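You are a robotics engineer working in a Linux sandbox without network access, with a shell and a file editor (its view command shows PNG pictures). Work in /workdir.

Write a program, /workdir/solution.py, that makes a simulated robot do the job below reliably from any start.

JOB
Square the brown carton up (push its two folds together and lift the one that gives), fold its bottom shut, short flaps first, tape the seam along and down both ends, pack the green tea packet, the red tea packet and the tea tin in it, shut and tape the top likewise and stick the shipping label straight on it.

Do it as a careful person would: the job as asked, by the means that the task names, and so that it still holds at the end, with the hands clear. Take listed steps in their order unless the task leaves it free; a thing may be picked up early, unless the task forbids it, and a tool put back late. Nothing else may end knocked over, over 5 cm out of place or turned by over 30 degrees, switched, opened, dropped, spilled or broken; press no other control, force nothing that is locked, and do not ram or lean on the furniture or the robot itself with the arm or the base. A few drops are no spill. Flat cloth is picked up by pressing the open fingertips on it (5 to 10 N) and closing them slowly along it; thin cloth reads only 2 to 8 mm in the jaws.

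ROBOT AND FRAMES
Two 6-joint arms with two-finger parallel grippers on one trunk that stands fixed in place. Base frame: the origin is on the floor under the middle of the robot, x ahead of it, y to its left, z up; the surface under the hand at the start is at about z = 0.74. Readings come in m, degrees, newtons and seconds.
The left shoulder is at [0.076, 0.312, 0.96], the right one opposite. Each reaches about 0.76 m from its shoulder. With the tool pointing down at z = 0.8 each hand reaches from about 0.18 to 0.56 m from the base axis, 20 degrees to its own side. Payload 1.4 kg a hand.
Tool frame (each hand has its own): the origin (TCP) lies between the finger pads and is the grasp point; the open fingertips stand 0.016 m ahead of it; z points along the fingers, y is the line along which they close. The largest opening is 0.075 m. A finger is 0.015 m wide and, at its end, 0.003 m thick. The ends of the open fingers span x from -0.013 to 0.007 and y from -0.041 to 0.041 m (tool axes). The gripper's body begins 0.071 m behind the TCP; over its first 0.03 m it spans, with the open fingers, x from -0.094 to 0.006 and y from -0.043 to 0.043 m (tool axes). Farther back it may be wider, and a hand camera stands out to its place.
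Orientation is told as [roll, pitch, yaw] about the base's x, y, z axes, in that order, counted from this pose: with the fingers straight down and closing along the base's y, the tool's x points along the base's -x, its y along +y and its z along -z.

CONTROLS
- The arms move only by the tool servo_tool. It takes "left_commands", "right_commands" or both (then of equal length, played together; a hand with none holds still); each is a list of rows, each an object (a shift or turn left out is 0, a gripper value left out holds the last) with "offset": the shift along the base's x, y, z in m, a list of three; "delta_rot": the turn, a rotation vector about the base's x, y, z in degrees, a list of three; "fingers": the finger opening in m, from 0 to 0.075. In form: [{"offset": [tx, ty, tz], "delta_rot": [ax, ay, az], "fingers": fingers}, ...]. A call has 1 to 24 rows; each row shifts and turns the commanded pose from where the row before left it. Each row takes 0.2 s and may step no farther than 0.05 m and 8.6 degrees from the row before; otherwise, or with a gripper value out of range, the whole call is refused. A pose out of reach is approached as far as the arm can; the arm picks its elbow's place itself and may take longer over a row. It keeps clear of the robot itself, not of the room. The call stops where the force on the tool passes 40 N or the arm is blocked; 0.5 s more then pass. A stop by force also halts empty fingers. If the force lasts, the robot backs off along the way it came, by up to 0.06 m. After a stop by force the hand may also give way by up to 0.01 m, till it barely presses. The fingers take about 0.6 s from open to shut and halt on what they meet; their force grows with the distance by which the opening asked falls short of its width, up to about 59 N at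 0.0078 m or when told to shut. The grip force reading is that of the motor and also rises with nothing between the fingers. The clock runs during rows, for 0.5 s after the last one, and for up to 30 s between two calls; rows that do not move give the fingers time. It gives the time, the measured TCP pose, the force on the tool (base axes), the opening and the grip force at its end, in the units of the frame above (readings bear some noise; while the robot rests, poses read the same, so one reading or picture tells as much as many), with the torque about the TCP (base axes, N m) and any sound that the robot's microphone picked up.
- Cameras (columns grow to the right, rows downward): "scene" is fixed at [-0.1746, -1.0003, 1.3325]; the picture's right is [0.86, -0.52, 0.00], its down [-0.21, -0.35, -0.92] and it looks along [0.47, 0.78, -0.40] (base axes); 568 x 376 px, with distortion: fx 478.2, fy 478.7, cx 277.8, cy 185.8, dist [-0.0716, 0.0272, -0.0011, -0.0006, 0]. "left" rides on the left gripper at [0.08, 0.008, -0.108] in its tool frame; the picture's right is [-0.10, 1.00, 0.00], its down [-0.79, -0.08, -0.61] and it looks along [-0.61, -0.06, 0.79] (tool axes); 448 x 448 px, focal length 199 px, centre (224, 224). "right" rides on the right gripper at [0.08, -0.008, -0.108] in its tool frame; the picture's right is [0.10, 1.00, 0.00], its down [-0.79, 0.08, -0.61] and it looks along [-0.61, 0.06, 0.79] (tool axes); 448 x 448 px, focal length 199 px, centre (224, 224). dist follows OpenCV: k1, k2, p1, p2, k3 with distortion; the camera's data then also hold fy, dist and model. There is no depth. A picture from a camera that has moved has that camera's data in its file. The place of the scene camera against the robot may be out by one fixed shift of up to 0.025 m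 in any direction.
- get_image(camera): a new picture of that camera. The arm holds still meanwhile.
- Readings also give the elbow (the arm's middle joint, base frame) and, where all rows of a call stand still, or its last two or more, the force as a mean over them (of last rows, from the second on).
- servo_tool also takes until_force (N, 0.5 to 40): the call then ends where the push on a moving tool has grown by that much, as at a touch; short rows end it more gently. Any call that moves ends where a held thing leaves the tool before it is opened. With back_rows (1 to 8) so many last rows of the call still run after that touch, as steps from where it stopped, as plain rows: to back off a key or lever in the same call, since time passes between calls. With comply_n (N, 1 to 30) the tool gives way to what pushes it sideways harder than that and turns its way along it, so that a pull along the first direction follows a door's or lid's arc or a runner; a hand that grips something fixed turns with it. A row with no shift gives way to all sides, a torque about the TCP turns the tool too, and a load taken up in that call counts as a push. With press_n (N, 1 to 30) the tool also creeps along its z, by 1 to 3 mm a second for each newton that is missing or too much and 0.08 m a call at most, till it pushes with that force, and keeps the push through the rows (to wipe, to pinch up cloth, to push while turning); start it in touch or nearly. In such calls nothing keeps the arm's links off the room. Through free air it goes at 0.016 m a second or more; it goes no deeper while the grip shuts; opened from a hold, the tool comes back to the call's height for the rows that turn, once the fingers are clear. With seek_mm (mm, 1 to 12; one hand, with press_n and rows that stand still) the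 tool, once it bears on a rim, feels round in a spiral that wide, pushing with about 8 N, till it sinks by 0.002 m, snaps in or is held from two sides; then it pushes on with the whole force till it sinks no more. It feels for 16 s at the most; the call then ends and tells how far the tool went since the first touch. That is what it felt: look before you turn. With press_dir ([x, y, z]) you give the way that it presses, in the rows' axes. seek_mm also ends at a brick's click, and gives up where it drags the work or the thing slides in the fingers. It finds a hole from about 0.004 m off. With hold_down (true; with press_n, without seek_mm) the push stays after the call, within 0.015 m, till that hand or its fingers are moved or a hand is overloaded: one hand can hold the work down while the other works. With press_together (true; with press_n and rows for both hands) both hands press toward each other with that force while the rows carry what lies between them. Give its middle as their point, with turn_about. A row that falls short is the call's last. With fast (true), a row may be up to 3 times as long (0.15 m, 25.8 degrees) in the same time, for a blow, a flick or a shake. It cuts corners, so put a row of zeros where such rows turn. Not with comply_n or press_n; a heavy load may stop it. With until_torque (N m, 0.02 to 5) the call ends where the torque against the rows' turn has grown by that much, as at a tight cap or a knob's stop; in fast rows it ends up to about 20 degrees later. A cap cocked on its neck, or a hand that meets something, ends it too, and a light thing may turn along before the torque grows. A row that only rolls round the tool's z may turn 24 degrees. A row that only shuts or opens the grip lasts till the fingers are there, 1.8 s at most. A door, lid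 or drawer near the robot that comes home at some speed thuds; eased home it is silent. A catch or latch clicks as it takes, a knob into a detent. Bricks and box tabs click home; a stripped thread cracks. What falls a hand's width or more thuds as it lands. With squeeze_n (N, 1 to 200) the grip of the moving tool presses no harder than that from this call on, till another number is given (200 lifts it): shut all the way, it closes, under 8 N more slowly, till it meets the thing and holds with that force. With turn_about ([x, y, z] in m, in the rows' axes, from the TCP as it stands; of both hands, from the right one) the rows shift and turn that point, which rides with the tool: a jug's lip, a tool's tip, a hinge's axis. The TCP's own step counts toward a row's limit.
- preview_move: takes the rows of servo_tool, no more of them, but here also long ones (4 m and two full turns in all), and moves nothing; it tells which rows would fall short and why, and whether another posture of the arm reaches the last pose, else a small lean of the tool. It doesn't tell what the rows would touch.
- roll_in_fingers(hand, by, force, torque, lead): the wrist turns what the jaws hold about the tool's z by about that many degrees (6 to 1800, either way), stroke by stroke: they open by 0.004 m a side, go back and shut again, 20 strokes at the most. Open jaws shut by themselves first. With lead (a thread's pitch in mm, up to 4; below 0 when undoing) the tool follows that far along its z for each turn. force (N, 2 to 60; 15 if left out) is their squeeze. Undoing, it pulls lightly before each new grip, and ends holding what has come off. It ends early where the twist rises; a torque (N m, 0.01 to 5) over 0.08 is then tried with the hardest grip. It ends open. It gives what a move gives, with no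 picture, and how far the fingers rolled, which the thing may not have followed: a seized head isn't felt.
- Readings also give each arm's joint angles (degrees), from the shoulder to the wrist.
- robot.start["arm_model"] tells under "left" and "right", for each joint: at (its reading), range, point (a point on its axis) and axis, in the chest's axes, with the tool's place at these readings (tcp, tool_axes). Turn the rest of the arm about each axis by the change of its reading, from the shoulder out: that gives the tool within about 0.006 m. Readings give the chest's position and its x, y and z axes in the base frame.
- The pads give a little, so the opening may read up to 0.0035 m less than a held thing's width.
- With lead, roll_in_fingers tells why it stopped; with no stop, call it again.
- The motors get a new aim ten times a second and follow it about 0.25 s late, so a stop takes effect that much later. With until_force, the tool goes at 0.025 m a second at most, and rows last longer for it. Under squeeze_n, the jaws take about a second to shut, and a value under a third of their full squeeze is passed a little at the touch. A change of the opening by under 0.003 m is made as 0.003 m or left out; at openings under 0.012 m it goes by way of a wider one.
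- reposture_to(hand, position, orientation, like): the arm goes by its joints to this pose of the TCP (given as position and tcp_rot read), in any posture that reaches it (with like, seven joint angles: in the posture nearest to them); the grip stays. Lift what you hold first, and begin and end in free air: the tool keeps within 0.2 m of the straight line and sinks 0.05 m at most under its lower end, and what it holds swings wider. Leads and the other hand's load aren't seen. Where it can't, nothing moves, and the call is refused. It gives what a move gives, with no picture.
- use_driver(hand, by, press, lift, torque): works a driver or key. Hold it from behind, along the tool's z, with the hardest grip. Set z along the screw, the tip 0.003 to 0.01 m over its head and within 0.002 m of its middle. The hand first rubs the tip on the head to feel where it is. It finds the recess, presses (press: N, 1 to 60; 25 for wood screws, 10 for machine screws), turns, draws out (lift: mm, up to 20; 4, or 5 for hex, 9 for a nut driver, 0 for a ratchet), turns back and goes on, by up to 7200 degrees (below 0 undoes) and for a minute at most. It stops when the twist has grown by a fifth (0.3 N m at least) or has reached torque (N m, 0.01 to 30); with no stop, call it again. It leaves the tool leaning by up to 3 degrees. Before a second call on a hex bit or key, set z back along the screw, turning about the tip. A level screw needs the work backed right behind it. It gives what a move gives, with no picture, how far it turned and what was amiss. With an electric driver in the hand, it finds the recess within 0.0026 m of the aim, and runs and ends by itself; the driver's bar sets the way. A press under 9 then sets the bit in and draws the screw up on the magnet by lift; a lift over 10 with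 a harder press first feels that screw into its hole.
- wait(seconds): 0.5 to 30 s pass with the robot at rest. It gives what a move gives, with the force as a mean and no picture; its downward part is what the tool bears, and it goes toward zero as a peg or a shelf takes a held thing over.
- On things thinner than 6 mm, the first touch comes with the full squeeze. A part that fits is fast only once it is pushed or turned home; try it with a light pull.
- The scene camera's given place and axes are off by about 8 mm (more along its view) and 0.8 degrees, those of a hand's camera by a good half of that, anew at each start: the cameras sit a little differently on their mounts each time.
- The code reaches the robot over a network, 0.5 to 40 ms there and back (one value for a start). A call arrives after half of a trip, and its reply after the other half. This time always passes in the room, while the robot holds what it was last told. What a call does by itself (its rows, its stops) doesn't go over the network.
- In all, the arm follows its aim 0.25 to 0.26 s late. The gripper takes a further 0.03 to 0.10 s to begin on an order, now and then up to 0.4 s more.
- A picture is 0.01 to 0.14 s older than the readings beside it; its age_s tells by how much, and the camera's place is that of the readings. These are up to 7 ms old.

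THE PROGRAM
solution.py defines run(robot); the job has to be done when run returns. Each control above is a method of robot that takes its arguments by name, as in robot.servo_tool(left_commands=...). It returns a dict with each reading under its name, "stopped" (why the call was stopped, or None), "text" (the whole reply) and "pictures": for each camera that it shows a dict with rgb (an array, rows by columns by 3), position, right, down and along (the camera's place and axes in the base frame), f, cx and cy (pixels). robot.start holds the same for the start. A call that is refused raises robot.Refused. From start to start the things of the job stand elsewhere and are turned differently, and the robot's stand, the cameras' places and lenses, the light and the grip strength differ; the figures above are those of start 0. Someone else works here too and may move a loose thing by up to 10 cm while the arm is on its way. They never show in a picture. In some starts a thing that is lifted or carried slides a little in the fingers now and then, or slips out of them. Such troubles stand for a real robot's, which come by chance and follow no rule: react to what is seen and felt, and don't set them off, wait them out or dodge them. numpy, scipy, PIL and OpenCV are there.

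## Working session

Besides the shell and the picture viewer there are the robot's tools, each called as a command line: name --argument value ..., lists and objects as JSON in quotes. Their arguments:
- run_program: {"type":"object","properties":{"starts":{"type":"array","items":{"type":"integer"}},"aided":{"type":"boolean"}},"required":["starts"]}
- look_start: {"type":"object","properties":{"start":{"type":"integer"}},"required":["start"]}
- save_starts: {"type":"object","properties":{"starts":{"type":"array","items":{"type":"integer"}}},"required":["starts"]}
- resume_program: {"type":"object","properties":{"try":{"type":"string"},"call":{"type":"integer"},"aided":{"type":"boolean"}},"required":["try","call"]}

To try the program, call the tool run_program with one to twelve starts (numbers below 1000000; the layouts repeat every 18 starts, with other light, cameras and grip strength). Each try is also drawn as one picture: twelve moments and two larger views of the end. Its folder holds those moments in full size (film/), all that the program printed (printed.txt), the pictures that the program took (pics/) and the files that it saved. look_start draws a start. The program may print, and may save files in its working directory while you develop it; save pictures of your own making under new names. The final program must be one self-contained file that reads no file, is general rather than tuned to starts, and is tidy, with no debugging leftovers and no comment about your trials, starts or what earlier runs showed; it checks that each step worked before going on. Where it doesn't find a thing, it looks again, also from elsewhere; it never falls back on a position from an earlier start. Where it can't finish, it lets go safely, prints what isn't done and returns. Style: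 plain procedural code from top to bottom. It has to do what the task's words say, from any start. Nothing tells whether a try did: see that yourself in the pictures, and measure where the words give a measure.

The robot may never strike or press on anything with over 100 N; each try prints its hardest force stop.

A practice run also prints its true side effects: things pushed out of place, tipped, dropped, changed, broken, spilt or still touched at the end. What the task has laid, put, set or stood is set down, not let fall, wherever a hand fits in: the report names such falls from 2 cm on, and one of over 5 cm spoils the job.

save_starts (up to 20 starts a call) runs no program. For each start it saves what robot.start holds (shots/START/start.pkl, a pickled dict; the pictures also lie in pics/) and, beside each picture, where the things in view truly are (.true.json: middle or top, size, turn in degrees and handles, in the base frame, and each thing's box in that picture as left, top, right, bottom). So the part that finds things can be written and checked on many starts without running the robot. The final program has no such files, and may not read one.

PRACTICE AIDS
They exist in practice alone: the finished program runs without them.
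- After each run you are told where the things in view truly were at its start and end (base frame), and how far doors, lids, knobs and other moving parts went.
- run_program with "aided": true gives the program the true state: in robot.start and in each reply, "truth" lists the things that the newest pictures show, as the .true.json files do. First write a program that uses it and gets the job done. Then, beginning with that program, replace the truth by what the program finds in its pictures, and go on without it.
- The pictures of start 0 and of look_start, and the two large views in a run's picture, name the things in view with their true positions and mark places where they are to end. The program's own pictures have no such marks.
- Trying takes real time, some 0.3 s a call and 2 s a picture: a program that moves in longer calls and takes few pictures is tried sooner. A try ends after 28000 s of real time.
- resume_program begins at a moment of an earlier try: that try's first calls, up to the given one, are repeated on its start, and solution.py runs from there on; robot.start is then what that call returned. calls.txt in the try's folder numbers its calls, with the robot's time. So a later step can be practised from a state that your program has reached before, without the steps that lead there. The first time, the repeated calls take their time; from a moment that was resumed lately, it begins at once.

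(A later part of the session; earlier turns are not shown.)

```bash
cd /workdir; cat src/8a_tape.py
```

```text
# ---------------------------------------------------------------- taking and setting down

def gripping(tip, axes):
    """The tool of a hand whose fingertips and axes are these, in the axes of the thing it holds."""
    return FINGERTIP - axes.T @ tip, axes.T


def over(state, rise=0, opening=None, press=0):
    return Aim(state[:3] + rise * Z, axes_of(state), -press * Z, opening)


def hold(hand, name, squeeze, sag=0):
    """Shuts the fingers on a thing, whose axes are the hand's working axes."""
    grip(hand, 0, squeeze_n=squeeze)
    gap = grip(hand, 0)
    if not (0.034 < gap < 0.056 if "packet" in name else abs(gap - GRIPPED[name]) < 0.005):
        grip(hand, min(max(gap, GRIPPED[name]) + 0.022, OPEN), squeeze_n=200)
        raise Trouble(f"the fingers missed the {name}")
    point, frame = S.tool[hand]
    rims = outline(SHAPES[name])[0][::5]
    rims[:, 2] -= sag * (rims[:, 0] - rims[:, 0].min())
    S.carried[hand], S.load[hand] = name, np.c_[point + rims @ frame.T, np.full(len(rims), 0.004)]
    S.opening[hand] = gap
    S.taken_from.setdefault(name, S.things[name].copy())


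def let_go(hand, opening, state):
    del S.taken_from[S.carried[hand]]
    S.things[S.carried[hand]] = state * [1, 1, 1, 0, 0, 1]
    forget_load(hand)
    grip(hand, opening, squeeze_n=200)


def take(hand, name, tool, leeway, squeeze, yaw=0, goals=(), aside=np.zeros(6)):
    """Grips a thing from above, or from above a place aside of it, so that it can be set down at the goals.

    With a yaw it takes a thing that looks the same when turned by that much."""
    def plan():
        state, opening = S.things[name] + yaw * np.eye(6)[YAW], min(GRIPPED[name] + 0.035, 0.07)
        return ([{hand: over(state + aside * (rise > 0), rise, opening)} for rise in (0.1, 0.04, 0)]
                + [{hand: over(goal, rise)} for goal in goals for rise in (0.07, 0)])

    _, near, down, *_ = approach(plan, {hand: leeway}, name, {hand: tool})
    move(near)
    settle(hand)
    creep(hand, down[hand])
    hold(hand, name, squeeze)


def set_down(hand, state):
    """Sets what a hand carries down in this state, and lifts the open hand off it."""
    name = S.carried[hand]
    board = "gun board" if name == "tape gun" else "tea board"
    _, near, down = approach(lambda: [{hand: over(state, rise)} for rise in (0.09, 0.03, 0)], {hand: []}, board, within=0.01)
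    move(near, step=0.012)
    settle(hand)
    creep(hand, down[hand]._replace(force=-2.5 * Z), 0.016, 0.018)
    let_go(hand, min(GRIPPED[name] + 0.035, 0.068), state)
    move({hand: shifted(hand, 0.09 * Z)})


# ---------------------------------------------------------------- taping

HANDLE = np.array([-0.185, 0.036, -0.0205])
TO_SHIFT = gripping(HANDLE, pointing(25, 0, 0))
TO_TAPE = gripping(HANDLE, pointing(22, 0, 180))
TAPING_YAW = 122


def gun_change(angle, pull):
    """The change of the tape gun's state when it is turned about its middle and pulled toward the arm."""
    state = S.things["tape gun"]
    middle = axes_of(state) @ [-0.12, 0.048, 0]
    return np.r_[middle - turn(angle * Z) @ middle + pull * unit((FEET["right"] - state[:3] - middle) * [1, 1, 0]), 0, 0, angle]


def shift_gun(change):
    take("right", "tape gun", TO_SHIFT, [8 * Y], 200, goals=[S.things["tape gun"] + change])
    start = S.things["tape gun"].copy()
    move(*[dict(right=over(start + share * change, 0.012)) for share in (0, 0.25, 0.5, 0.75, 1)], step=0.008)
    move(dict(right=over(start + change, press=2)), step=0.005)
    S.gun_shift += start + change - S.taken_from["tape gun"]
    let_go("right", 0.056, start + change)
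    move(dict(right=shifted("right", 0.07 * Z)))


def fetch_gun():
    """Takes the tape gun. Where the wrist can't turn far enough for that, it shifts the gun first."""
    def cost(angle, pull):
        moments = [dict(right=over(S.things["tape gun"] + gun_change(angle, pull), rise, 0.056)) for rise in (0, 0.1)]
        tools = [TO_TAPE, TO_SHIFT] if angle or pull else [TO_TAPE]
        return max(adapt(moments, {"right": []}, {"right": tool}, ["tape gun"])[0] for tool in tools) + angle / 20 + 30 * pull

    for _ in range(3):
        look("tape gun", within=0.008)
        best = min(((angle, pull) for angle in range(0, 75, 5) for pull in (0, 0.03, 0.06, 0.09)), key=lambda choice: cost(*choice))
        if cost(0, 0) < cost(*best) + 6:
            take("right", "tape gun", TO_TAPE, [2 * Y], 200)
            move(dict(right=shifted("right", 0.1 * Z)), step=0.012)
            return
        shift_gun(gun_change(*best))
    raise Trouble("the tape gun can't be taken")


def lay_gun_as_it_was():
    if np.abs(S.gun_shift).max() > 0.01:
        shift_gun(-S.gun_shift)
        look("tape gun")


def rolling(place, height, tilt, push=0, press=0):
    """The gun's roller is in the seam's plane, so far along and above the carton's middle."""
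    centre, along, across = carton_axes()
    axes = np.array([swing(-along, -Z, tilt), swing(Z, -along, tilt), -across]).T
    return Aim(centre + place * along + height * Z, axes, push * along - press * Z)


def straddling(rise, press=0):
    """Each finger of the open left hand holds a long flap down."""
    centre, along, _ = carton_axes()
    return Aim(centre + 0.065 * along + (0.054 + rise) * Z, pointing(45, heading(-along), 0), -press * Z, OPEN)


def pinning(rise, press=0):
    """The shut left fingertips hold the carton down beside the tape's way."""
    centre, along, across = carton_axes()
    return Aim(centre + 0.06 * along + 0.056 * across + (0.054 + rise) * Z, pointing(58, heading(along) + 131, -125), -press * Z, 0)


# The roller's way: place, height, the gun's tilt, the push along the carton and the push down.
UP_THE_END = [(-0.12, 0, 85, 2), (-0.12, 0, 85, 5), (-0.12, 0.02, 85, 5.5), (-0.12, 0.04, 85, 4.5)]
FIRST_HALF = [(-0.12, 0.054, 82, 2), (-0.118, 0.064, 85), (-0.105, 0.064, 82, 0, 3)] + [(place, 0.064, 75, 0, 7) for place in (-0.08, -0.05, -0.02)]
SECOND_HALF = [(0.01, 0.064, 65, 0, 7), (0.04, 0.064, 55, 0, 7), (0.07, 0.064, 45, 0, 7), (0.095, 0.064, 40, 0, 7),
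               (0.106, 0.064, 37, 0, 3), (0.117, 0.06, 35)]
OVER_THE_EDGE = (0.122, 0.045, 35)
DOWN_THE_END = [(0.118, 0.042, 35, -2.5), (0.118, 0.033, 34, -4.5), (0.118, 0.02, 32, -4.5), (0.118, 0.01, 31, -4.5)]
CUTTING = [(0.118, 0.003, tilt, -4) for tilt in (31, 39, 47, 54, 59)]
AWAY = [(0.14, 0.003, 59), (0.175, 0.025, 58), (0.18, 0.06, 58), (0.18, 0.11, 58)]


def roll_tape(way, bearing):
    """Leads the roller through these stages. Gives what was heard meanwhile."""
    S.heard = ""
    for stage in way:
        move(dict(right=rolling(*stage)), step=0.007)
        trim(["right"], 0.7, bearing)
    return S.heard


def feel_end_wall(leeway):
    """Notes the carton where the roller feels its end. Tells whether that is about where it was expected."""
    along = carton_axes()[1]
    off = (where("right")[0] - S.aim["right"].point) @ along
    S.things["carton"][:3] += along * (off - np.clip(off, -leeway, leeway))
    return abs(off) < leeway + 0.003


def roll_over_edge():
    """Leads the roller on till it sinks beyond the carton's far edge."""
    for _ in range(8):
        move(dict(right=rolling(*OVER_THE_EDGE)), step=0.007)
        if where("right")[0][2] < S.aim["right"].point[2] + 0.006:
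            return
        S.things["carton"][:3] += 0.006 * carton_axes()[1]
    raise Trouble("the roller does not find the carton's far end")


def tape_seam():
    """Holds the long flaps down and runs the tape up one end, along the seam and down the other end."""
    def first_plan():
        shut = with_flaps(upper_flaps(), 90)
        return ([dict(right=rolling(-0.2, 0.12, 60), left=straddling(0.1))]
                + [dict(right=rolling(*stage), left=straddling(0), carton=shut) for stage in (UP_THE_END[0], FIRST_HALF[-1])])

    approach(first_plan, {"right": [], "left": [5 * X, 12 * Y, 8 * Z]})
    along = carton_axes()[1]
    move(dict(left=straddling(0.05)))
    settle("left")
    for rise, press in ((0.02, 4), (0, 8), (0, 11 if S.things["carton"][ROLL] == 180 else 15)):
        move(dict(left=straddling(rise, press)), step=0.01)
        trim(["left"], 0.7, Z)
    S.things["carton"][upper_flaps()] = 90

    move(dict(right=rolling(-0.2, 0.05, 80)), dict(right=rolling(-0.15, 0, 85)), step=0.015)
    settle("right")
    near_end = roll_tape(UP_THE_END, along)
    feel_end_wall(0.008)
    seam = roll_tape(FIRST_HALF[:1], along) + roll_tape(FIRST_HALF[1:], Z)
    if "rip" not in near_end + seam:
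        raise Trouble("the tape did not take")

    move(dict(left=straddling(0.02)), dict(left=shifted("left", 0.02 * along + 0.06 * Z, opening=0)), step=0.012)
    way = (SECOND_HALF + DOWN_THE_END + CUTTING)[::2] + AWAY
    turn_hands([dict(left=pinning(0.05))] + [dict(left=pinning(0), right=rolling(*stage)) for stage in way], {"left": ANY_WAY, "right": []})
    travel(dict(left=pinning(0.05)))
    move(dict(left=pinning(0.02)))
    settle("left")
    move(dict(left=pinning(0.003)), dict(left=pinning(0.002, 13 if S.things["carton"][ROLL] == 180 else 8)), step=0.01)
    seam += roll_tape(SECOND_HALF, Z)
    roll_over_edge()
    far_end = roll_tape(DOWN_THE_END[:1], along)
    for _ in range(4):
        far_end += roll_tape(DOWN_THE_END[1:2], along)
        if feel_end_wall(0.004):
            break
    far_end += roll_tape(DOWN_THE_END[2:], along)
    for stage in CUTTING:
        if "snap" not in far_end:
            far_end += roll_tape([stage], along)
    move(*[dict(right=rolling(*stage)) for stage in AWAY], step=0.008)
    if "snap" not in far_end + S.heard:
        raise Trouble("the tape was not cut")
    S.taped = "rip" in near_end and "snap" not in near_end + seam
    move(dict(left=shifted("left", 0.008 * Z)), step=0.012)
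    withdraw(["left"], 0.06)
    park("left")
    if not S.taped:
        raise Trouble("the tape does not run in one piece from the near end")


def taped_share(points, aside):
    """The share of the points that differ in colour from the card beside them, in the picture that shows it best."""
    shares = []
    for view in S.views:
        depth = cv2.cvtColor(cv2.blur(view.rgb.astype(np.float32), (3, 3)), cv2.COLOR_RGB2HSV)[..., 1]
        for shift in (aside, -aside):
            sight = in_sight(view, points, all_solids()) & in_sight(view, points + shift, all_solids())
            contrast = np.abs(pixel(depth, project(view, points)) - pixel(depth, project(view, points + shift)))
            if sight.sum() > 4:
                shares.append(np.mean(contrast[sight] > 0.08))
    return max(shares, default=1)


def check_seam():
    """Looks whether the tape lies on both long flaps and down the far end."""
    centre, along, across = carton_axes()
    face("right", centre + 0.04 * Z, 0.3)
    face("left", centre + 0.07 * along + 0.04 * Z, 0.3, slant=along + Z)
    look("carton")
    centre, along, across = carton_axes()
    steps = np.linspace(-1, 1, 9)[:, None]
    stretches = [centre + 0.09 * steps * along + side * 0.007 * across + 0.055 * Z for side in (-1, 1)]
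    stretches.append(centre + 0.11 * along + (0.03 + 0.01 * steps) * Z)
    if min(taped_share(points, 0.05 * across) for points in stretches) < 0.5:
        raise Trouble("a stretch of the seam or its end is bare")


def seal():
    if S.attempt:
        look("carton", flaps=upper_flaps()[:2])
    if not S.taped:
        if "right" not in S.carried:
            bring(S.taping_spot, TAPING_YAW)
            fetch_gun()
        tape_seam()
    if "tape gun" in S.taken_from:
        if "right" not in S.carried:
            fetch_gun()
        set_down("right", S.taken_from["tape gun"])
    S.taped = False
    check_seam()
```

```bash
cd /workdir; cat src/4_motion.py
```

```text
# ---------------------------------------------------------------- moving

def between(rows, times):
    return np.array([np.interp(times, np.arange(len(rows)), column) for column in rows.T]).T


def send(paths, openings, options):
    """Makes one call out of the first rows of joint angles. Gives how many of them it got through, and what ended it early."""
    paths = {hand: np.vstack([S.sent[hand], path[:24]]) for hand, path in paths.items()}
    parts, commands = 1, {}
    for hand, path in paths.items():
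        _, tcp, axes = arm(hand, path, NOMINAL)
        length = np.maximum(np.linalg.norm(np.diff(tcp, axis=0), axis=1) / 0.045, np.linalg.norm(turn_between(axes[:-1], axes[1:]), axis=1) / 8)
        parts = np.maximum(parts, np.ceil(length).astype(int))
    times = np.concatenate([k + np.linspace(0, 1, count + 1)[1:] for k, count in enumerate(parts)])[:24]
    rows = {hand: between(path, np.r_[0, times]) for hand, path in paths.items()}
    for hand in paths:
        _, tcp, axes = arm(hand, rows[hand], NOMINAL)
        commands[hand + "_commands"] = [{"offset": shift.tolist(), "delta_rot": twist.tolist()}
                                        for shift, twist in zip(np.diff(tcp, axis=0), turn_between(axes[:-1], axes[1:]))]
        for row, time in zip(commands[hand + "_commands"], times):
            opening = openings[hand][int(np.ceil(time)) - 1]
            if opening is not None:
                row["fingers"] = S.opening[hand] = float(opening)
    S.reply = S.robot.servo_tool(**commands, **options)
    S.heard += str(S.reply.get("heard") or "")
    if S.reply["stopped"]:
        S.sent.update({hand: read_joints(hand) for hand in paths})
        row = re.search(r"row (\d+)", S.reply["stopped"])
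        return int(np.r_[0, times][int(row[1]) - 1 if row else 0]), S.reply["stopped"]
    short = re.findall(r"(left|right) hand out of reach.*?row (\d+).*?short by ([\d.]+) m", S.reply["text"])
    last = int(short[0][1]) if short else len(times)  # a row that falls short ends the call
    S.sent.update({hand: rows[hand][last] for hand in paths})
    for hand, _, miss in short:
        length = np.linalg.norm(commands[hand + "_commands"][last - 1]["offset"]) + 1e-6
        S.sent[hand] = between(rows[hand], [last - min(float(miss) / length, 1)])[0]
    return int(times[last - 1]), "a row fell short" if short else None


def play(paths, openings, **options):
    """Sends the arms along rows of joint angles. Gives why they were stopped, or None."""
    rows = {hand: [] for hand in paths}
    for hand, path in paths.items():
        for joints in path:
            S.trend[hand] = np.clip(S.trend[hand] + (joints - S.joints[hand]) / 0.8, -1, 1)
            S.joints[hand] = joints
            rows[hand].append(joints + FRICTION_LAG * S.trend[hand])
    done, hitches = 0, 0
    while done < len(path):
        count, stopped = send({hand: rows[hand][done:] for hand in paths}, {hand: openings[hand][done:] for hand in paths}, options)
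        done, hitches = done + count, hitches + bool(stopped)
        check_grips()
        if stopped and (hitches > 4 or not re.search("held thing|fell short", stopped)):  # "held thing": fingers came off the carton
            for hand in paths:
                resume_from_reading(hand)
            return stopped
    return None


def check_grips():
    """Notes where the carried things are now. One that has slipped out lies below that place."""
    for hand, name in list(S.carried.items()):
        S.things[name] = state_of(*where(hand))
        if S.reply[hand + "_finger_gap"] < S.opening[hand] - 0.01:
            S.things[name][2:5] = GUN_HEIGHT if name == "tape gun" else BOARD_TOP, 0, 0
            forget_load(hand)
            raise Trouble(f"the {name} slipped out of the fingers")


def forget_load(hand):
    S.carried.pop(hand, None)
    S.load[hand] = np.zeros((0, 4))


def resume_from_reading(hand):
    S.sent[hand] = S.joints[hand] = read_joints(hand)
    S.bias[hand], S.trend[hand], S.aim[hand] = np.zeros(6), np.zeros(6), Aim(*where(hand))


def loaded(hand, joints, forces):
    """The joint angles to ask for so that the working point bears with these forces."""
    points = tool_at(hand, joints[:, None] + 0.01 * np.eye(7, 6))[0]
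    torques = np.einsum("njk,nk->nj", (points[:, :6] - points[:, 6:]) / np.radians(0.01), forces)
    return joints + np.degrees(torques / STIFFNESS)


def move(*moments, step=0.025, stoppable=False, **options):
    """Leads the hands in straight lines through the aims of the moments.

    A moment is a dict with an aim for each moving hand and, where that changes, the carton's state."""
    legs = {hand: [S.aim[hand]] + [moment[hand] for moment in moments] for hand in SIDES if hand in moments[0]}
    counts = 1
    for leg in legs.values():
        counts = np.maximum(counts, [int(max(np.linalg.norm(b.point - a.point) / step, np.linalg.norm(b.force - a.force) / 3,
                                             np.linalg.norm(turn_between(a.axes, b.axes)) / min(7, 400 * step)) + 0.99)
                                     for a, b in zip(leg, leg[1:])])
    rows, openings = {}, {}
    for hand, leg in legs.items():
        points, axes, forces, openings[hand] = [], [], [], []
        for a, b, count in zip(leg, leg[1:], counts):
            share = np.linspace(0, 1, count + 1)[1:, None]
            points.append(a.point + share * (b.point - a.point))
            axes.append(turn(share * turn_between(a.axes, b.axes)) @ a.axes)
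            forces.append(a.force + share * (b.force - a.force))
            openings[hand] += [b.opening] * count
        joints, spare = joints_for(hand, np.vstack(points), np.vstack(axes))
        if spare.min() < -2:
            raise Trouble(f"the {hand} hand cannot reach")
        rows[hand] = np.clip(loaded(hand, joints, np.vstack(forces)) + S.bias[hand], LOWEST - 5 * np.eye(6)[2], HIGHEST)
    S.aim.update({hand: leg[-1]._replace(opening=None) for hand, leg in legs.items()})
    S.push.update({hand: leg[-1].force for hand, leg in legs.items()})
    stopped = play(rows, openings, **options)
    if "carton" in moments[-1]:
        S.things["carton"] = moments[-1]["carton"].copy()
    if stopped and not stoppable:
        raise Trouble(f"the arm was stopped: {stopped}")
    return stopped


def use(hand, point=FINGERTIP, frame=EYE):
    """Makes another point and other axes of the tool the ones that aims refer to."""
    old_point, old_frame = S.tool[hand]
    axes = S.aim[hand].axes @ old_frame.T
    S.aim[hand] = S.aim[hand]._replace(point=S.aim[hand].point + axes @ (point - old_point), axes=axes @ frame)
    S.tool[hand] = point, frame


def shifted(hand, shift, force=0 * Z, opening=None):
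    return Aim(S.aim[hand].point + shift, S.aim[hand].axes, force, opening)


def withdraw(hands, length):
    """Draws hands back along their fingers, and toward the robot where they would not reach."""
    moment = {}
    for hand in hands:
        point, axes = S.aim[hand][:2]
        ends = point - length * axes @ S.tool[hand][1][2] + np.linspace(0, 0.6, 7)[:, None] * length * unit((FEET[hand] - point) * [1, 1, 0])
        moment[hand] = Aim(ends[np.argmax(np.minimum(joints_for(hand, ends, np.array([axes] * 7))[1], 3))], axes)
    move(moment)


def trim(hands, gain=0.8, bearing=None):
    """Corrects for how far the hands are off their aims, but not in a direction where they bear."""
    for hand in hands:
        point, axes = S.aim[hand][:2]
        if bearing is not None:
            point = point + bearing * ((where(hand)[0] - point) @ bearing)
        S.bias[hand] = np.clip(S.bias[hand] + gain * (joints_for(hand, point, axes)[0] - read_joints(hand)), -6, 6)


def lag(hand):
    return np.linalg.norm(where(hand)[0] - S.aim[hand].point)


def settle(*hands):
    """Brings hands that are in free air onto their aims."""
    for _ in range(3):
        if max(map(lag, hands)) < 0.0015:
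            break
        trim(hands)
        move({hand: S.aim[hand] for hand in hands})


def creep(hand, aim, stride=0.02, near_enough=0):
    """Leads a hand straight to its aim in short strides, and gives up where something is in the way."""
    start, way = S.aim[hand], aim.point - S.aim[hand].point
    count = int(np.linalg.norm(way) / stride) + 1
    for share in np.arange(1, count + 1) / count:
        axes = turn(share * turn_between(start.axes, aim.axes)) @ start.axes
        move({hand: Aim(start.point + share * way, axes, aim.force * (share == 1))}, step=0.01)
        point = where(hand)[0]
        if lag(hand) > 0.006 and (aim.point - point) @ unit(way) < near_enough:
            return
        if (S.aim[hand].point - point) @ unit(way) > 0.012 or lag(hand) > 0.025:
            raise Trouble(f"something is in the {hand} hand's way")
        trim([hand], 0.7, unit(way))


def grip(hand, opening, **options):
    """Opens or shuts the fingers and gives the gap that they reach."""
    play({hand: [S.joints[hand]] * 4}, {hand: [opening] * 4}, **options)
    return S.reply[hand + "_finger_gap"]


def wait(seconds):
    parts = int(np.ceil(seconds / 30))
    for _ in range(parts):
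        S.reply = S.robot.wait(seconds=seconds / parts)


def room(without=()):
    """What the arms keep clear of: the table, what stands behind the work, and the things."""
    lean = turn(20 * Y)
    back = Solid(np.array([S.far, 0, TABLE]) + 0.5 * lean[:, 0], lean, (0.5, 2, 2))
    return [box((0, -2, 0), (2, 2, TABLE)), back] + S.unknown + ROBOT_BODY[1:] + all_solids(list(without) + list(S.carried.values()))


def freedom(hand, joints, solids, opening=None):
    """How far an arm at these joint angles is from the solids and from the other arm."""
    balls = arm_balls(hand, joints, opening)
    plinth = clearance(balls[..., :-LINK_BALLS, :], ROBOT_BODY[:1]).min(-1)
    return np.minimum(np.minimum(clearance(balls, solids).min(-1), plinth), arms_gap(balls, arm_balls(OTHER[hand], read_joints(OTHER[hand]))))


def route(hand, goal, opening):
    """A short smooth way in joint angles that keeps clear of everything, or None."""
    start, solids, random = read_joints(hand), room(), np.random.default_rng(0)
    opening = max(opening or 0, S.opening[hand])
    share = np.linspace(0, 1, 33)[:, None]
    blend = np.hstack([(1 - share) ** 3, 3 * share * (1 - share) ** 2, 3 * share ** 2 * (1 - share), share ** 3])
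    ends = freedom(hand, np.array([start, goal]), solids, opening) - 0.004
    needed = np.minimum(0.03, np.minimum(ends[0] + 0.2 * share[:, 0] ** 1.5, ends[1] + 0.2 * (1 - share[:, 0]) ** 1.5))
    controls = np.linspace(start, goal, 4)[None]
    for attempt in range(30):
        ways = blend @ controls
        lack = np.maximum(needed - freedom(hand, ways, solids, opening), 0).sum(1)
        lack += np.maximum(np.maximum(LOWEST - ways, ways - HIGHEST).max((1, 2)) - 2, 0) / 100
        best = np.argmin(lack * 1e4 + np.linalg.norm(np.diff(ways, axis=1), axis=2).sum(1))
        if lack[best] == 0:
            return ways[best]
        controls = controls[best] + random.normal(size=(24, 4, 6)) * [[0], [1], [1], [0]] * random.uniform(0, 25, (24, 1, 1))
        controls[0] = np.linalg.lstsq(blend, ways[best], rcond=None)[0]
    return None


def travel(moment):
    """Takes the hands through free air to their aims, one after the other."""
    aims = {hand: moment[hand] for hand in SIDES if hand in moment}
    waiting = dict(aims)
    for k, hand in enumerate(list(aims) * 3):
        if hand not in waiting:
            continue
        other, (goal, spare) = OTHER[hand], joints_for(hand, *aims[hand][:2])
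        if spare < -2:
            raise Trouble(f"the {hand} hand cannot reach")
        taken = arms_gap(arm_balls(hand, goal, aims[hand].opening), arm_balls(other, read_joints(other))) < 0.002
        way = None if taken else route(hand, goal, aims[hand].opening)
        if way is not None:
            follow(hand, way, waiting.pop(hand).opening)
        elif (k > 0 or other not in aims) and not S.push[other].any():
            park(other)
            waiting |= {other: aims[other]} if other in aims else {}
    if waiting:
        raise Trouble("no free way for the arm")


def follow(hand, way, opening=None):
    speed = 5 if hand in S.carried else 7
    length = np.r_[0, np.cumsum(np.abs(np.diff(way, axis=0)).max(1) + 1e-6)]
    marks = length[-1] * (1 - np.cos(np.linspace(0, np.pi, int(1.3 * length[-1] / speed) + 3)[1:])) / 2
    rows = between(way, np.interp(marks, length, np.arange(len(way))))
    S.bias[hand], S.aim[hand] = np.zeros(6), Aim(*tool_at(hand, way[-1]))
    stopped = play({hand: rows}, {hand: [opening] * len(rows)})
    if not stopped and lag(hand) > 0.012 and S.carried.get(hand) != "tape gun":
        S.sent[hand] = S.joints[hand] = read_joints(hand)  # a row that fell short has shifted the commanded pose
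        stopped = play({hand: np.linspace(S.joints[hand], way[-1], 4)[1:]}, {hand: [None] * 3})
    if stopped:
        raise Trouble(f"the arm was stopped: {stopped}")


def park(hand):
    """Draws an arm back to its own side."""
    way = route(hand, np.array([SIDES[hand] * 15, -25, 105, 60, 90, 0]), None)
    if way is None:
        raise Trouble("no free way for the arm")
    follow(hand, way)


def adapt(moments, leeway, tools=None, without=()):
    """Turns the hands about their fingertips as little as reach and room ask for, through all moments.

    `leeway` gives for each hand the turns (in its axes) that cost 1 each. Gives the cost and the tools."""
    tools = {hand: S.tool[hand] if hand in S.carried else (FINGERTIP, EYE) for hand in leeway} | (tools or {})
    solids = room(["carton", *without]) + ROBOT_BODY[:1]
    cartons = [solids_of("carton", moment.get("carton")) for moment in moments]
    columns = np.cumsum([0] + [len(turns) for turns in leeway.values()])

    def tool_for(hand, shares):
        twist = np.broadcast_to(EYE, (len(shares), 3, 3))
        for share, vector in zip(shares.T, leeway[hand]):
            twist = turn(-share[:, None] * vector) @ twist
        return FINGERTIP + twist @ (tools[hand][0] - FINGERTIP), twist @ tools[hand][1]

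    def cost(trials):
        total, balls = (trials ** 2).sum(1), {}
        for hand, first, last in zip(leeway, columns, columns[1:]):
            point, frame = tool_for(hand, trials[:, first:last])
            opening = S.opening[hand]
            for k, moment in enumerate(moments):
                if hand in moment:
                    opening = opening if moment[hand].opening is None else moment[hand].opening
                    axes = moment[hand].axes @ np.swapaxes(frame, 1, 2)
                    joints, spare = solve(hand, moment[hand].point - apply(axes, point), axes)
                    balls[hand, k] = arm_balls(hand, joints, opening)
                    gap = clearance(balls[hand, k][:, TIP_BALLS:HAND_BALLS], cartons[k] + solids).min(1)
                    gap = np.minimum(gap, clearance(balls[hand, k][:, -LINK_BALLS:], cartons[k] + solids[:-1]).min(1) - 0.01)
                    gap = np.minimum(gap, clearance(balls[hand, k][:, 2:TIP_BALLS], solids[1:]).min(1) + 0.006)
                    if (OTHER[hand], k) in balls:
                        gap = np.minimum(gap, arms_gap(balls[hand, k], balls[OTHER[hand], k]) + 0.002)
                    total += (np.maximum(8 - spare, 0) / 2) ** 2 + (np.maximum(0.008 - gap, 0) / 0.003) ** 2
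        return total

    random, best = np.random.default_rng(0), np.zeros((1, columns[-1]))
    for scale in (1, 1, 0.7, 0.5, 0.35, 0.25, 0.15, 0.1):
        if not columns[-1] or cost(best[:1])[0] < 0.3:
            break
        spread = scale * random.normal(size=(120, columns[-1])) * (random.random((120, columns[-1])) < 0.7)
        trials = np.vstack([best, best[random.integers(len(best), size=120)] + spread])
        best = trials[np.argsort(cost(trials))[:5]]
    return cost(best[:1])[0], {hand: tuple(part[0] for part in tool_for(hand, best[:1, first:last]))
                               for hand, first, last in zip(leeway, columns, columns[1:])}


def turn_hands(moments, leeway, tools=None, without=()):
    for hand, tool in adapt(moments, leeway, tools, without)[1].items():
        use(hand, *tool)


def face(hand, target, distance, near=None, slant=Z):
    """Takes a hand's camera to where it sees the target from about a slant, with joint angles near the given ones."""
    random, near = np.random.default_rng(0), read_joints(hand) if near is None else near
    tilt, toward, roll, stretch = random.uniform([0, -180, -180, 0.75], [65, 180, 180, 1.25], (12000, 4)).T
    sight = pointing(tilt, toward, roll)
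    axes, aslant = sight @ turn(7 * Y), np.degrees(np.arccos(-sight[:, :, 2] @ unit(slant)))
    joints, spare = solve(hand, target - apply(axes, S.mount[hand][0] + (distance * stretch)[:, None] * unit(Z - 0.12 * X)), axes)
    cost = (((joints - near) / [30, 40, 40, 40, 40, 50]) ** 2).sum(1) + ((stretch - 1) / 0.15) ** 2 + 1000 * (spare < 5)
    cost += (aslant / (40 if slant is Z else 12)) ** 4
    best = np.argsort(cost)[:300]
    cost = cost[best] + 1000 * np.maximum(0.04 - freedom(hand, joints[best], room()), 0)
    travel({hand: Aim(*tool_at(hand, joints[best[cost.argmin()]]))})


def glance(hand, target, distance, near=None):
    face(hand, target, distance, near)
    wait(0.5)
    return snap(hand)


def back_off():
    """Takes the hands out of touch: first against the way they pushed, then up."""
    for step in ("sideways", "up", "up"):
        paths = {}
        for hand in SIDES:
            resume_from_reading(hand)
            if step == "sideways":
                ways = [-0.015 * unit(S.push[hand] * [1, 1, 0] + 1e-6 * Z)]
            else:
                ways = [0.05 * unit(Z * rise - reading(hand)[1][:, 2]) for rise in (20, 1, 0.2)]
            if freedom(hand, S.joints[hand], room()) < 0.03 and (step == "up" or S.push[hand][:2].any()):
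                joints, spare = joints_for(hand, S.aim[hand].point + ways, np.array([S.aim[hand].axes] * len(ways)))
                best = np.argmax(np.minimum(freedom(hand, joints, room()), 0) + np.minimum(spare, 0) - 0.01 * np.arange(len(ways)))
                paths[hand] = np.linspace(S.joints[hand], np.clip(joints[best], LOWEST, HIGHEST), 6)[1:]
        if paths:
            play(paths, {hand: [None] * 5 for hand in paths})
    for hand in SIDES:
        resume_from_reading(hand)
        S.push[hand] = 0 * Z
```

```bash
cd /workdir; cat src/6_square.py; cat src/9_run.py
```

```text
# ---------------------------------------------------------------- squaring the carton up

ANY_WAY = [15 * X, 15 * Y, 30 * Z]  # the leeway of a hand that works with its shut fingertips
SET = 0.62  # the share of a bend that a fold keeps


def carton_axes():
    along = swing(X, Y, S.things["carton"][YAW])
    return S.things["carton"][:3].copy(), along, np.cross(along, Z)


def placed(point, yaw, roll=None):
    """The carton's state when it stands at another place."""
    state = S.things["carton"].copy()
    state[[0, 1, ROLL, YAW]] = point[0], point[1], state[ROLL] if roll is None else roll, yaw
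    return resting("carton", state)


def lying(walls, slide=0):
    """The state of the carton on its side at another angle of the walls, its lowest wall slid along."""
    state, along = S.things["carton"].copy(), carton_axes()[1]
    state[:3] += WIDTH / 2 * (swing(-along, Z, walls) - swing(-along, Z, state[WALLS])) + slide * along
    state[WALLS] = walls
    return resting("carton", state)


def drag_flat(goal):
    """Slides the flat carton under the fingertips of both hands to a place, square to the robot."""
    def pressing(state, rise, force):
        along, middle = swing(X, Y, state[YAW]), np.r_[state[:2], TABLE + 0.012 + rise]
        places = dict(left=(0.08 + 0.05 * far) * along - 0.035 * far * np.cross(along, Z), right=-0.08 * along)
        return {hand: Aim(middle + places[hand], leaning(along, -side * 20, 12, side * 15), force, 0)
                for hand, side in SIDES.items()} | dict(carton=state)

    def plan():
        start, end = S.things["carton"].copy(), placed(goal, 90)
        return [pressing(start, 0.07, 0 * Z), pressing(start, 0.01, 0 * Z), pressing(start, 0, -5 * Z),
                pressing(end, 0, 2 * unit(end - start)[:3] * [1, 1, 0] - 5 * Z), pressing(end, 0, -4 * Z), pressing(end, 0.06, 0 * Z)]

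    far = ramp(np.linalg.norm(S.things["carton"][:2] - FEET["left"][:2]), 0.74, 0.8)
    _, near, down, slide, rest, away = approach(plan, dict.fromkeys(SIDES, ANY_WAY))
    move(near)
    settle(*SIDES)
    move(down, slide, step=0.01)
    trim(SIDES, 0.8, Z)
    move(rest)
    move(away)


def stopping(walls, push, slide=0, lift=0):
    """The left fingertips stop the carton at its left fold. Also gives its right fold and the push there."""
    state, along = lying(walls, slide), carton_axes()[1]
    half = WIDTH / 2 * swing(-along, Z, walls) - LENGTH / 2 * along
    foot = (state[:3] - half + 0.003 * along) * [1, 1, 0] + (TABLE + 0.002 + lift) * Z
    force = push * unit(half) if lift else 0.7 * push * (unit(half) @ along) * along - 5 * Z
    left = Aim(foot, leaning(along, np.interp(walls, [82, 87], [-26, -42]), 8, 20), force, 0)
    return dict(left=left, carton=state), state[:3] + half + lift / 2 * Z, -push * unit(half)


def push_at(walls):
    return np.interp(walls, [10, 15, 22, 30, 45, 60, 82], [26, 19, 15, 13, 11, 9, 7])


def squeezing(walls, push, drop):
    """The shut right fingertips reach below the right fold and push it toward the left one."""
    (moment, fold, force), along = stopping(walls, push), carton_axes()[1]
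    lean, drop = walls / 3, drop + 0.0001 * walls
    tip = fold - drop * Z + (drop * np.tan(np.radians(lean - 8)) - 0.003 - CARD * walls / 90) * along
    return dict(moment, right=Aim(tip, leaning(along, lean, 8, -15), force, 0))


def cradling(walls, push, slide=0, lift=0):
    """The right fold lies in the open right jaws: one finger is beside it, the other on the upper wall."""
    (moment, fold, force), along = stopping(walls, push, slide, lift), carton_axes()[1]
    axes = leaning(along, 18, 10, -8)
    drop = 0.07 * axes[2, 1] - CARD
    tip = fold - drop * Z + (drop * np.tan(np.radians(min(18, 90 - walls))) - CARD) * along
    return dict(moment, right=Aim(tip + 0.035 * axes[:, 1], axes, force, 0.07))


def beside_folds(moment):
    """The moments in which the hands come down beside the two folds."""
    left, right, along = moment["left"], moment["right"], carton_axes()[1]
    return [dict(left=Aim(left.point + 0.005 * along + rise * Z, left.axes, down * Z, 0),
                 right=right._replace(point=right.point - 0.012 * along - rise * right.axes[:, 2] + 0.004 * Z * (right.opening > 0)))
            for rise, down in ((0.07, 0), (0.014, 0), (0, -6))]


def come_down(plan, leeway):
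    """Sets the hands beside the folds. The carton will slide up to the left one, so it is noted there."""
    _, near, down, *_ = approach(plan, leeway)
    move(near)
    settle(*SIDES)
    move(down, step=0.005)
    along, height = carton_axes()[1], down["right"].point[2]
    S.things["carton"][:3] += along * (0.005 + (where("left")[0] - down["left"].point) @ along)
    # Where the right fingertips have met the table, they go on higher up, or they would stick there.
    lift = np.clip(where("right")[0][2] - height, 0, 0.005) * (height < TABLE + 0.005) * Z
    S.aim["right"] = shifted("right", lift)
    trim(["right"])
    return [dict(moment, right=moment["right"]._replace(point=moment["right"].point + lift)) for moment in plan()[3:]]


def break_open():
    """Pushes the two folds together and lifts the right one, so that the carton stays a little open."""
    walls = S.things["carton"][WALLS] if S.things["carton"][WALLS] > 5 else 2
    drop = min(WIDTH * np.sin(np.radians(walls)) + 0.001, 0.015)
    stages = [(2 + push / 7, push) for push in (4, 10, 16, 21, 26, 29, 31)] if walls == 2 else [(walls, 4), (walls, 10)]
    stages += [(angle, push_at(angle)) for angle in (10, 15, 22, 30, 45, 60, 72, 82) if angle > walls]
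    for moment in come_down(lambda: beside_folds(squeezing(walls, 0, drop)) + [squeezing(*stage, drop) for stage in stages],
                            {"left": [6 * X, 12 * Y, 15 * Z], "right": [20 * Y, 30 * Z]}):
        move(moment, step=0.01, stoppable=True)
        reached, along = moment["carton"][WALLS], carton_axes()[1]
        if abs((where("right")[0] - moment["right"].point) @ along) > 0.035:
            break
        trim(["right"], 0.7, along if reached < 25 else swing(-along, Z, reached))
    move(*[dict(right=squeezing(angle, 0, 0.02)["right"], carton=lying(angle)) for angle in (70, 55, 40, 25, 15) if angle < reached],
         dict(right=squeezing(min(reached, 15), -3, drop)["right"], carton=lying(min(reached, 15))), step=0.015)
    move(dict(left=shifted("left", 0.008 * Y + 0.004 * Z), right=shifted("right", -0.025 * Y)))
    withdraw(SIDES, 0.07)


def crease():
    """Raises the walls beyond square and holds them there, so that they spring back to square."""
    def raise_walls(moments, lifted=False):
        for moment in moments:
            move(moment, step=0.012)
            trim(["right"], 0.7, swing(-along, Z, moment["carton"][WALLS]))
            if lifted:
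                trim(["left"], 0.8, along)

    def bearing_down(angle, press):
        moment = cradling(angle, 0)
        return dict(right=moment["right"]._replace(force=along - press * Z), carton=moment["carton"])

    walls = S.things["carton"][WALLS]
    angles = [angle for angle in (22, 30, 45, 60, 72, 82) if angle > walls]
    leeway = {"left": ANY_WAY, "right": [20 * Y]}
    rising = come_down(lambda: beside_folds(cradling(walls, 0)) + [cradling(walls, 3)] + [cradling(angle, push_at(angle)) for angle in angles], leeway)
    along = carton_axes()[1]
    raise_walls(rising)

    # The left hand has to lean out of the wall's way, so the carton slides off the tea's board first.
    # Where the arm is too short for much of that, the hand pushes higher up, over the tea.
    reach = np.linalg.norm([S.aim["left"].point[0], S.left_end] - FEET["left"][:2])
    gap, lift = (np.interp(reach, [0.54, 0.59], ends) for ends in ([0.11, 0.065], [0.012, 0.025]))
    slide = min(S.left_end - gap - S.aim["left"].point[1], 0)
    sliding = [cradling(82, 6, share * slide, lift) for share in (0, 0, 0.3, 0.6)]
    beyond = [cradling(angle, 6, share * slide, lift) for angle, share in ((84, 0.8), (87, 1), (93, 1), (99, 1))]
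    for moments in (sliding, beyond):
        turn_hands(moments, leeway)
        raise_walls(moments, True)

    move(bearing_down(101, 18))
    move(dict(left=shifted("left", 0.01 * along + 0.003 * Z)))
    withdraw(["left"], 0.05)
    park("left")
    peak = np.clip(walls + (93 - walls) / SET, 102, 135)
    move(*[bearing_down(angle, press) for angle, press in zip(np.linspace(101, peak, 4)[1:], (15, 13, 13))], step=0.008)
    wait(50)
    S.bias["right"] *= 0.5
    move(*[bearing_down(angle, 3) for angle in np.linspace(peak, 92, 5)[1:]], step=0.008)
    move(dict(right=shifted("right", 0.025 * Z - 0.015 * along), carton=lying(90)))
    park("right")
    wait(8)


def look_at_walls():
    look("carton", [lying(angle) for angle in range(2, 125, 8)])


def open_a_little():
    look_at_walls()
    goal = np.array([min(S.spot[0], max(0.42, S.near + 0.045)), S.right_end + 0.023 + (LENGTH + WIDTH) / 2, 0])
    for _ in range(3):
        miss = np.abs(S.things["carton"][[0, 1, YAW]] - [*goal[:2], 90])
        if S.things["carton"][WALLS] > 12 or np.all(miss < [0.025, 0.008, 4]):
            break
        drag_flat(goal)
        look("carton")
    if S.things["carton"][WALLS] < 15:
        break_open()
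        look_at_walls()
    if S.things["carton"][WALLS] < 15:
        raise Trouble("the carton stays flat")


def square_up():
    if S.attempt:
        wait(10)
        open_a_little()
    if S.things["carton"][WALLS] < 82:
        crease()
        look_at_walls()
    if not 82 <= S.things["carton"][WALLS] < 105:
        raise Trouble("the carton is not square")


# ---------------------------------------------------------------- the job

STEPS = [("find the things", survey),
         ("push the carton's folds together", open_a_little),
         ("square the carton up", square_up),
         ("turn its bottom up", lambda: turn_over(180, S.spot, 90)),
         ("fold the short bottom flaps", fold_short_flaps),
         ("fold the long bottom flaps", fold_long_flaps),
         ("tape the bottom", seal),
         ("turn the carton upright", lambda: turn_over(360, S.packing_spot, PACKING_YAW)),
         *[(f"pack the {name}", lambda name=name: pack(name)) for name in ITEMS],
         ("fold the short top flaps", fold_short_flaps),
         ("fold the long top flaps", fold_long_flaps),
         ("tape the top", seal),
         ("lay the tape gun as it was", lay_gun_as_it_was),
         ("stick the label on", stick_label),
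         ("draw the hands back", lambda: [park(hand) for hand in SIDES])]


def do(name, step):
    """Tries a step up to three times. Tells whether it worked."""
    for S.attempt in range(3):
        try:
            step()
            return True
        except (Trouble, S.robot.Refused) as trouble:
            print(f"Could not {name}: {trouble}.")
            back_off()
    return False


def run(robot):
    begin(robot)
    for k, (name, step) in enumerate(STEPS):
        if not do(name, step):
            for hand, thing in list(S.carried.items()):
                do(f"put the {thing} back", lambda: hand in S.carried and set_down(hand, S.taken_from[thing]))
            do(*STEPS[-1])
            print("Not done:", "; ".join(name for name, _ in STEPS[k:]))
            return
```

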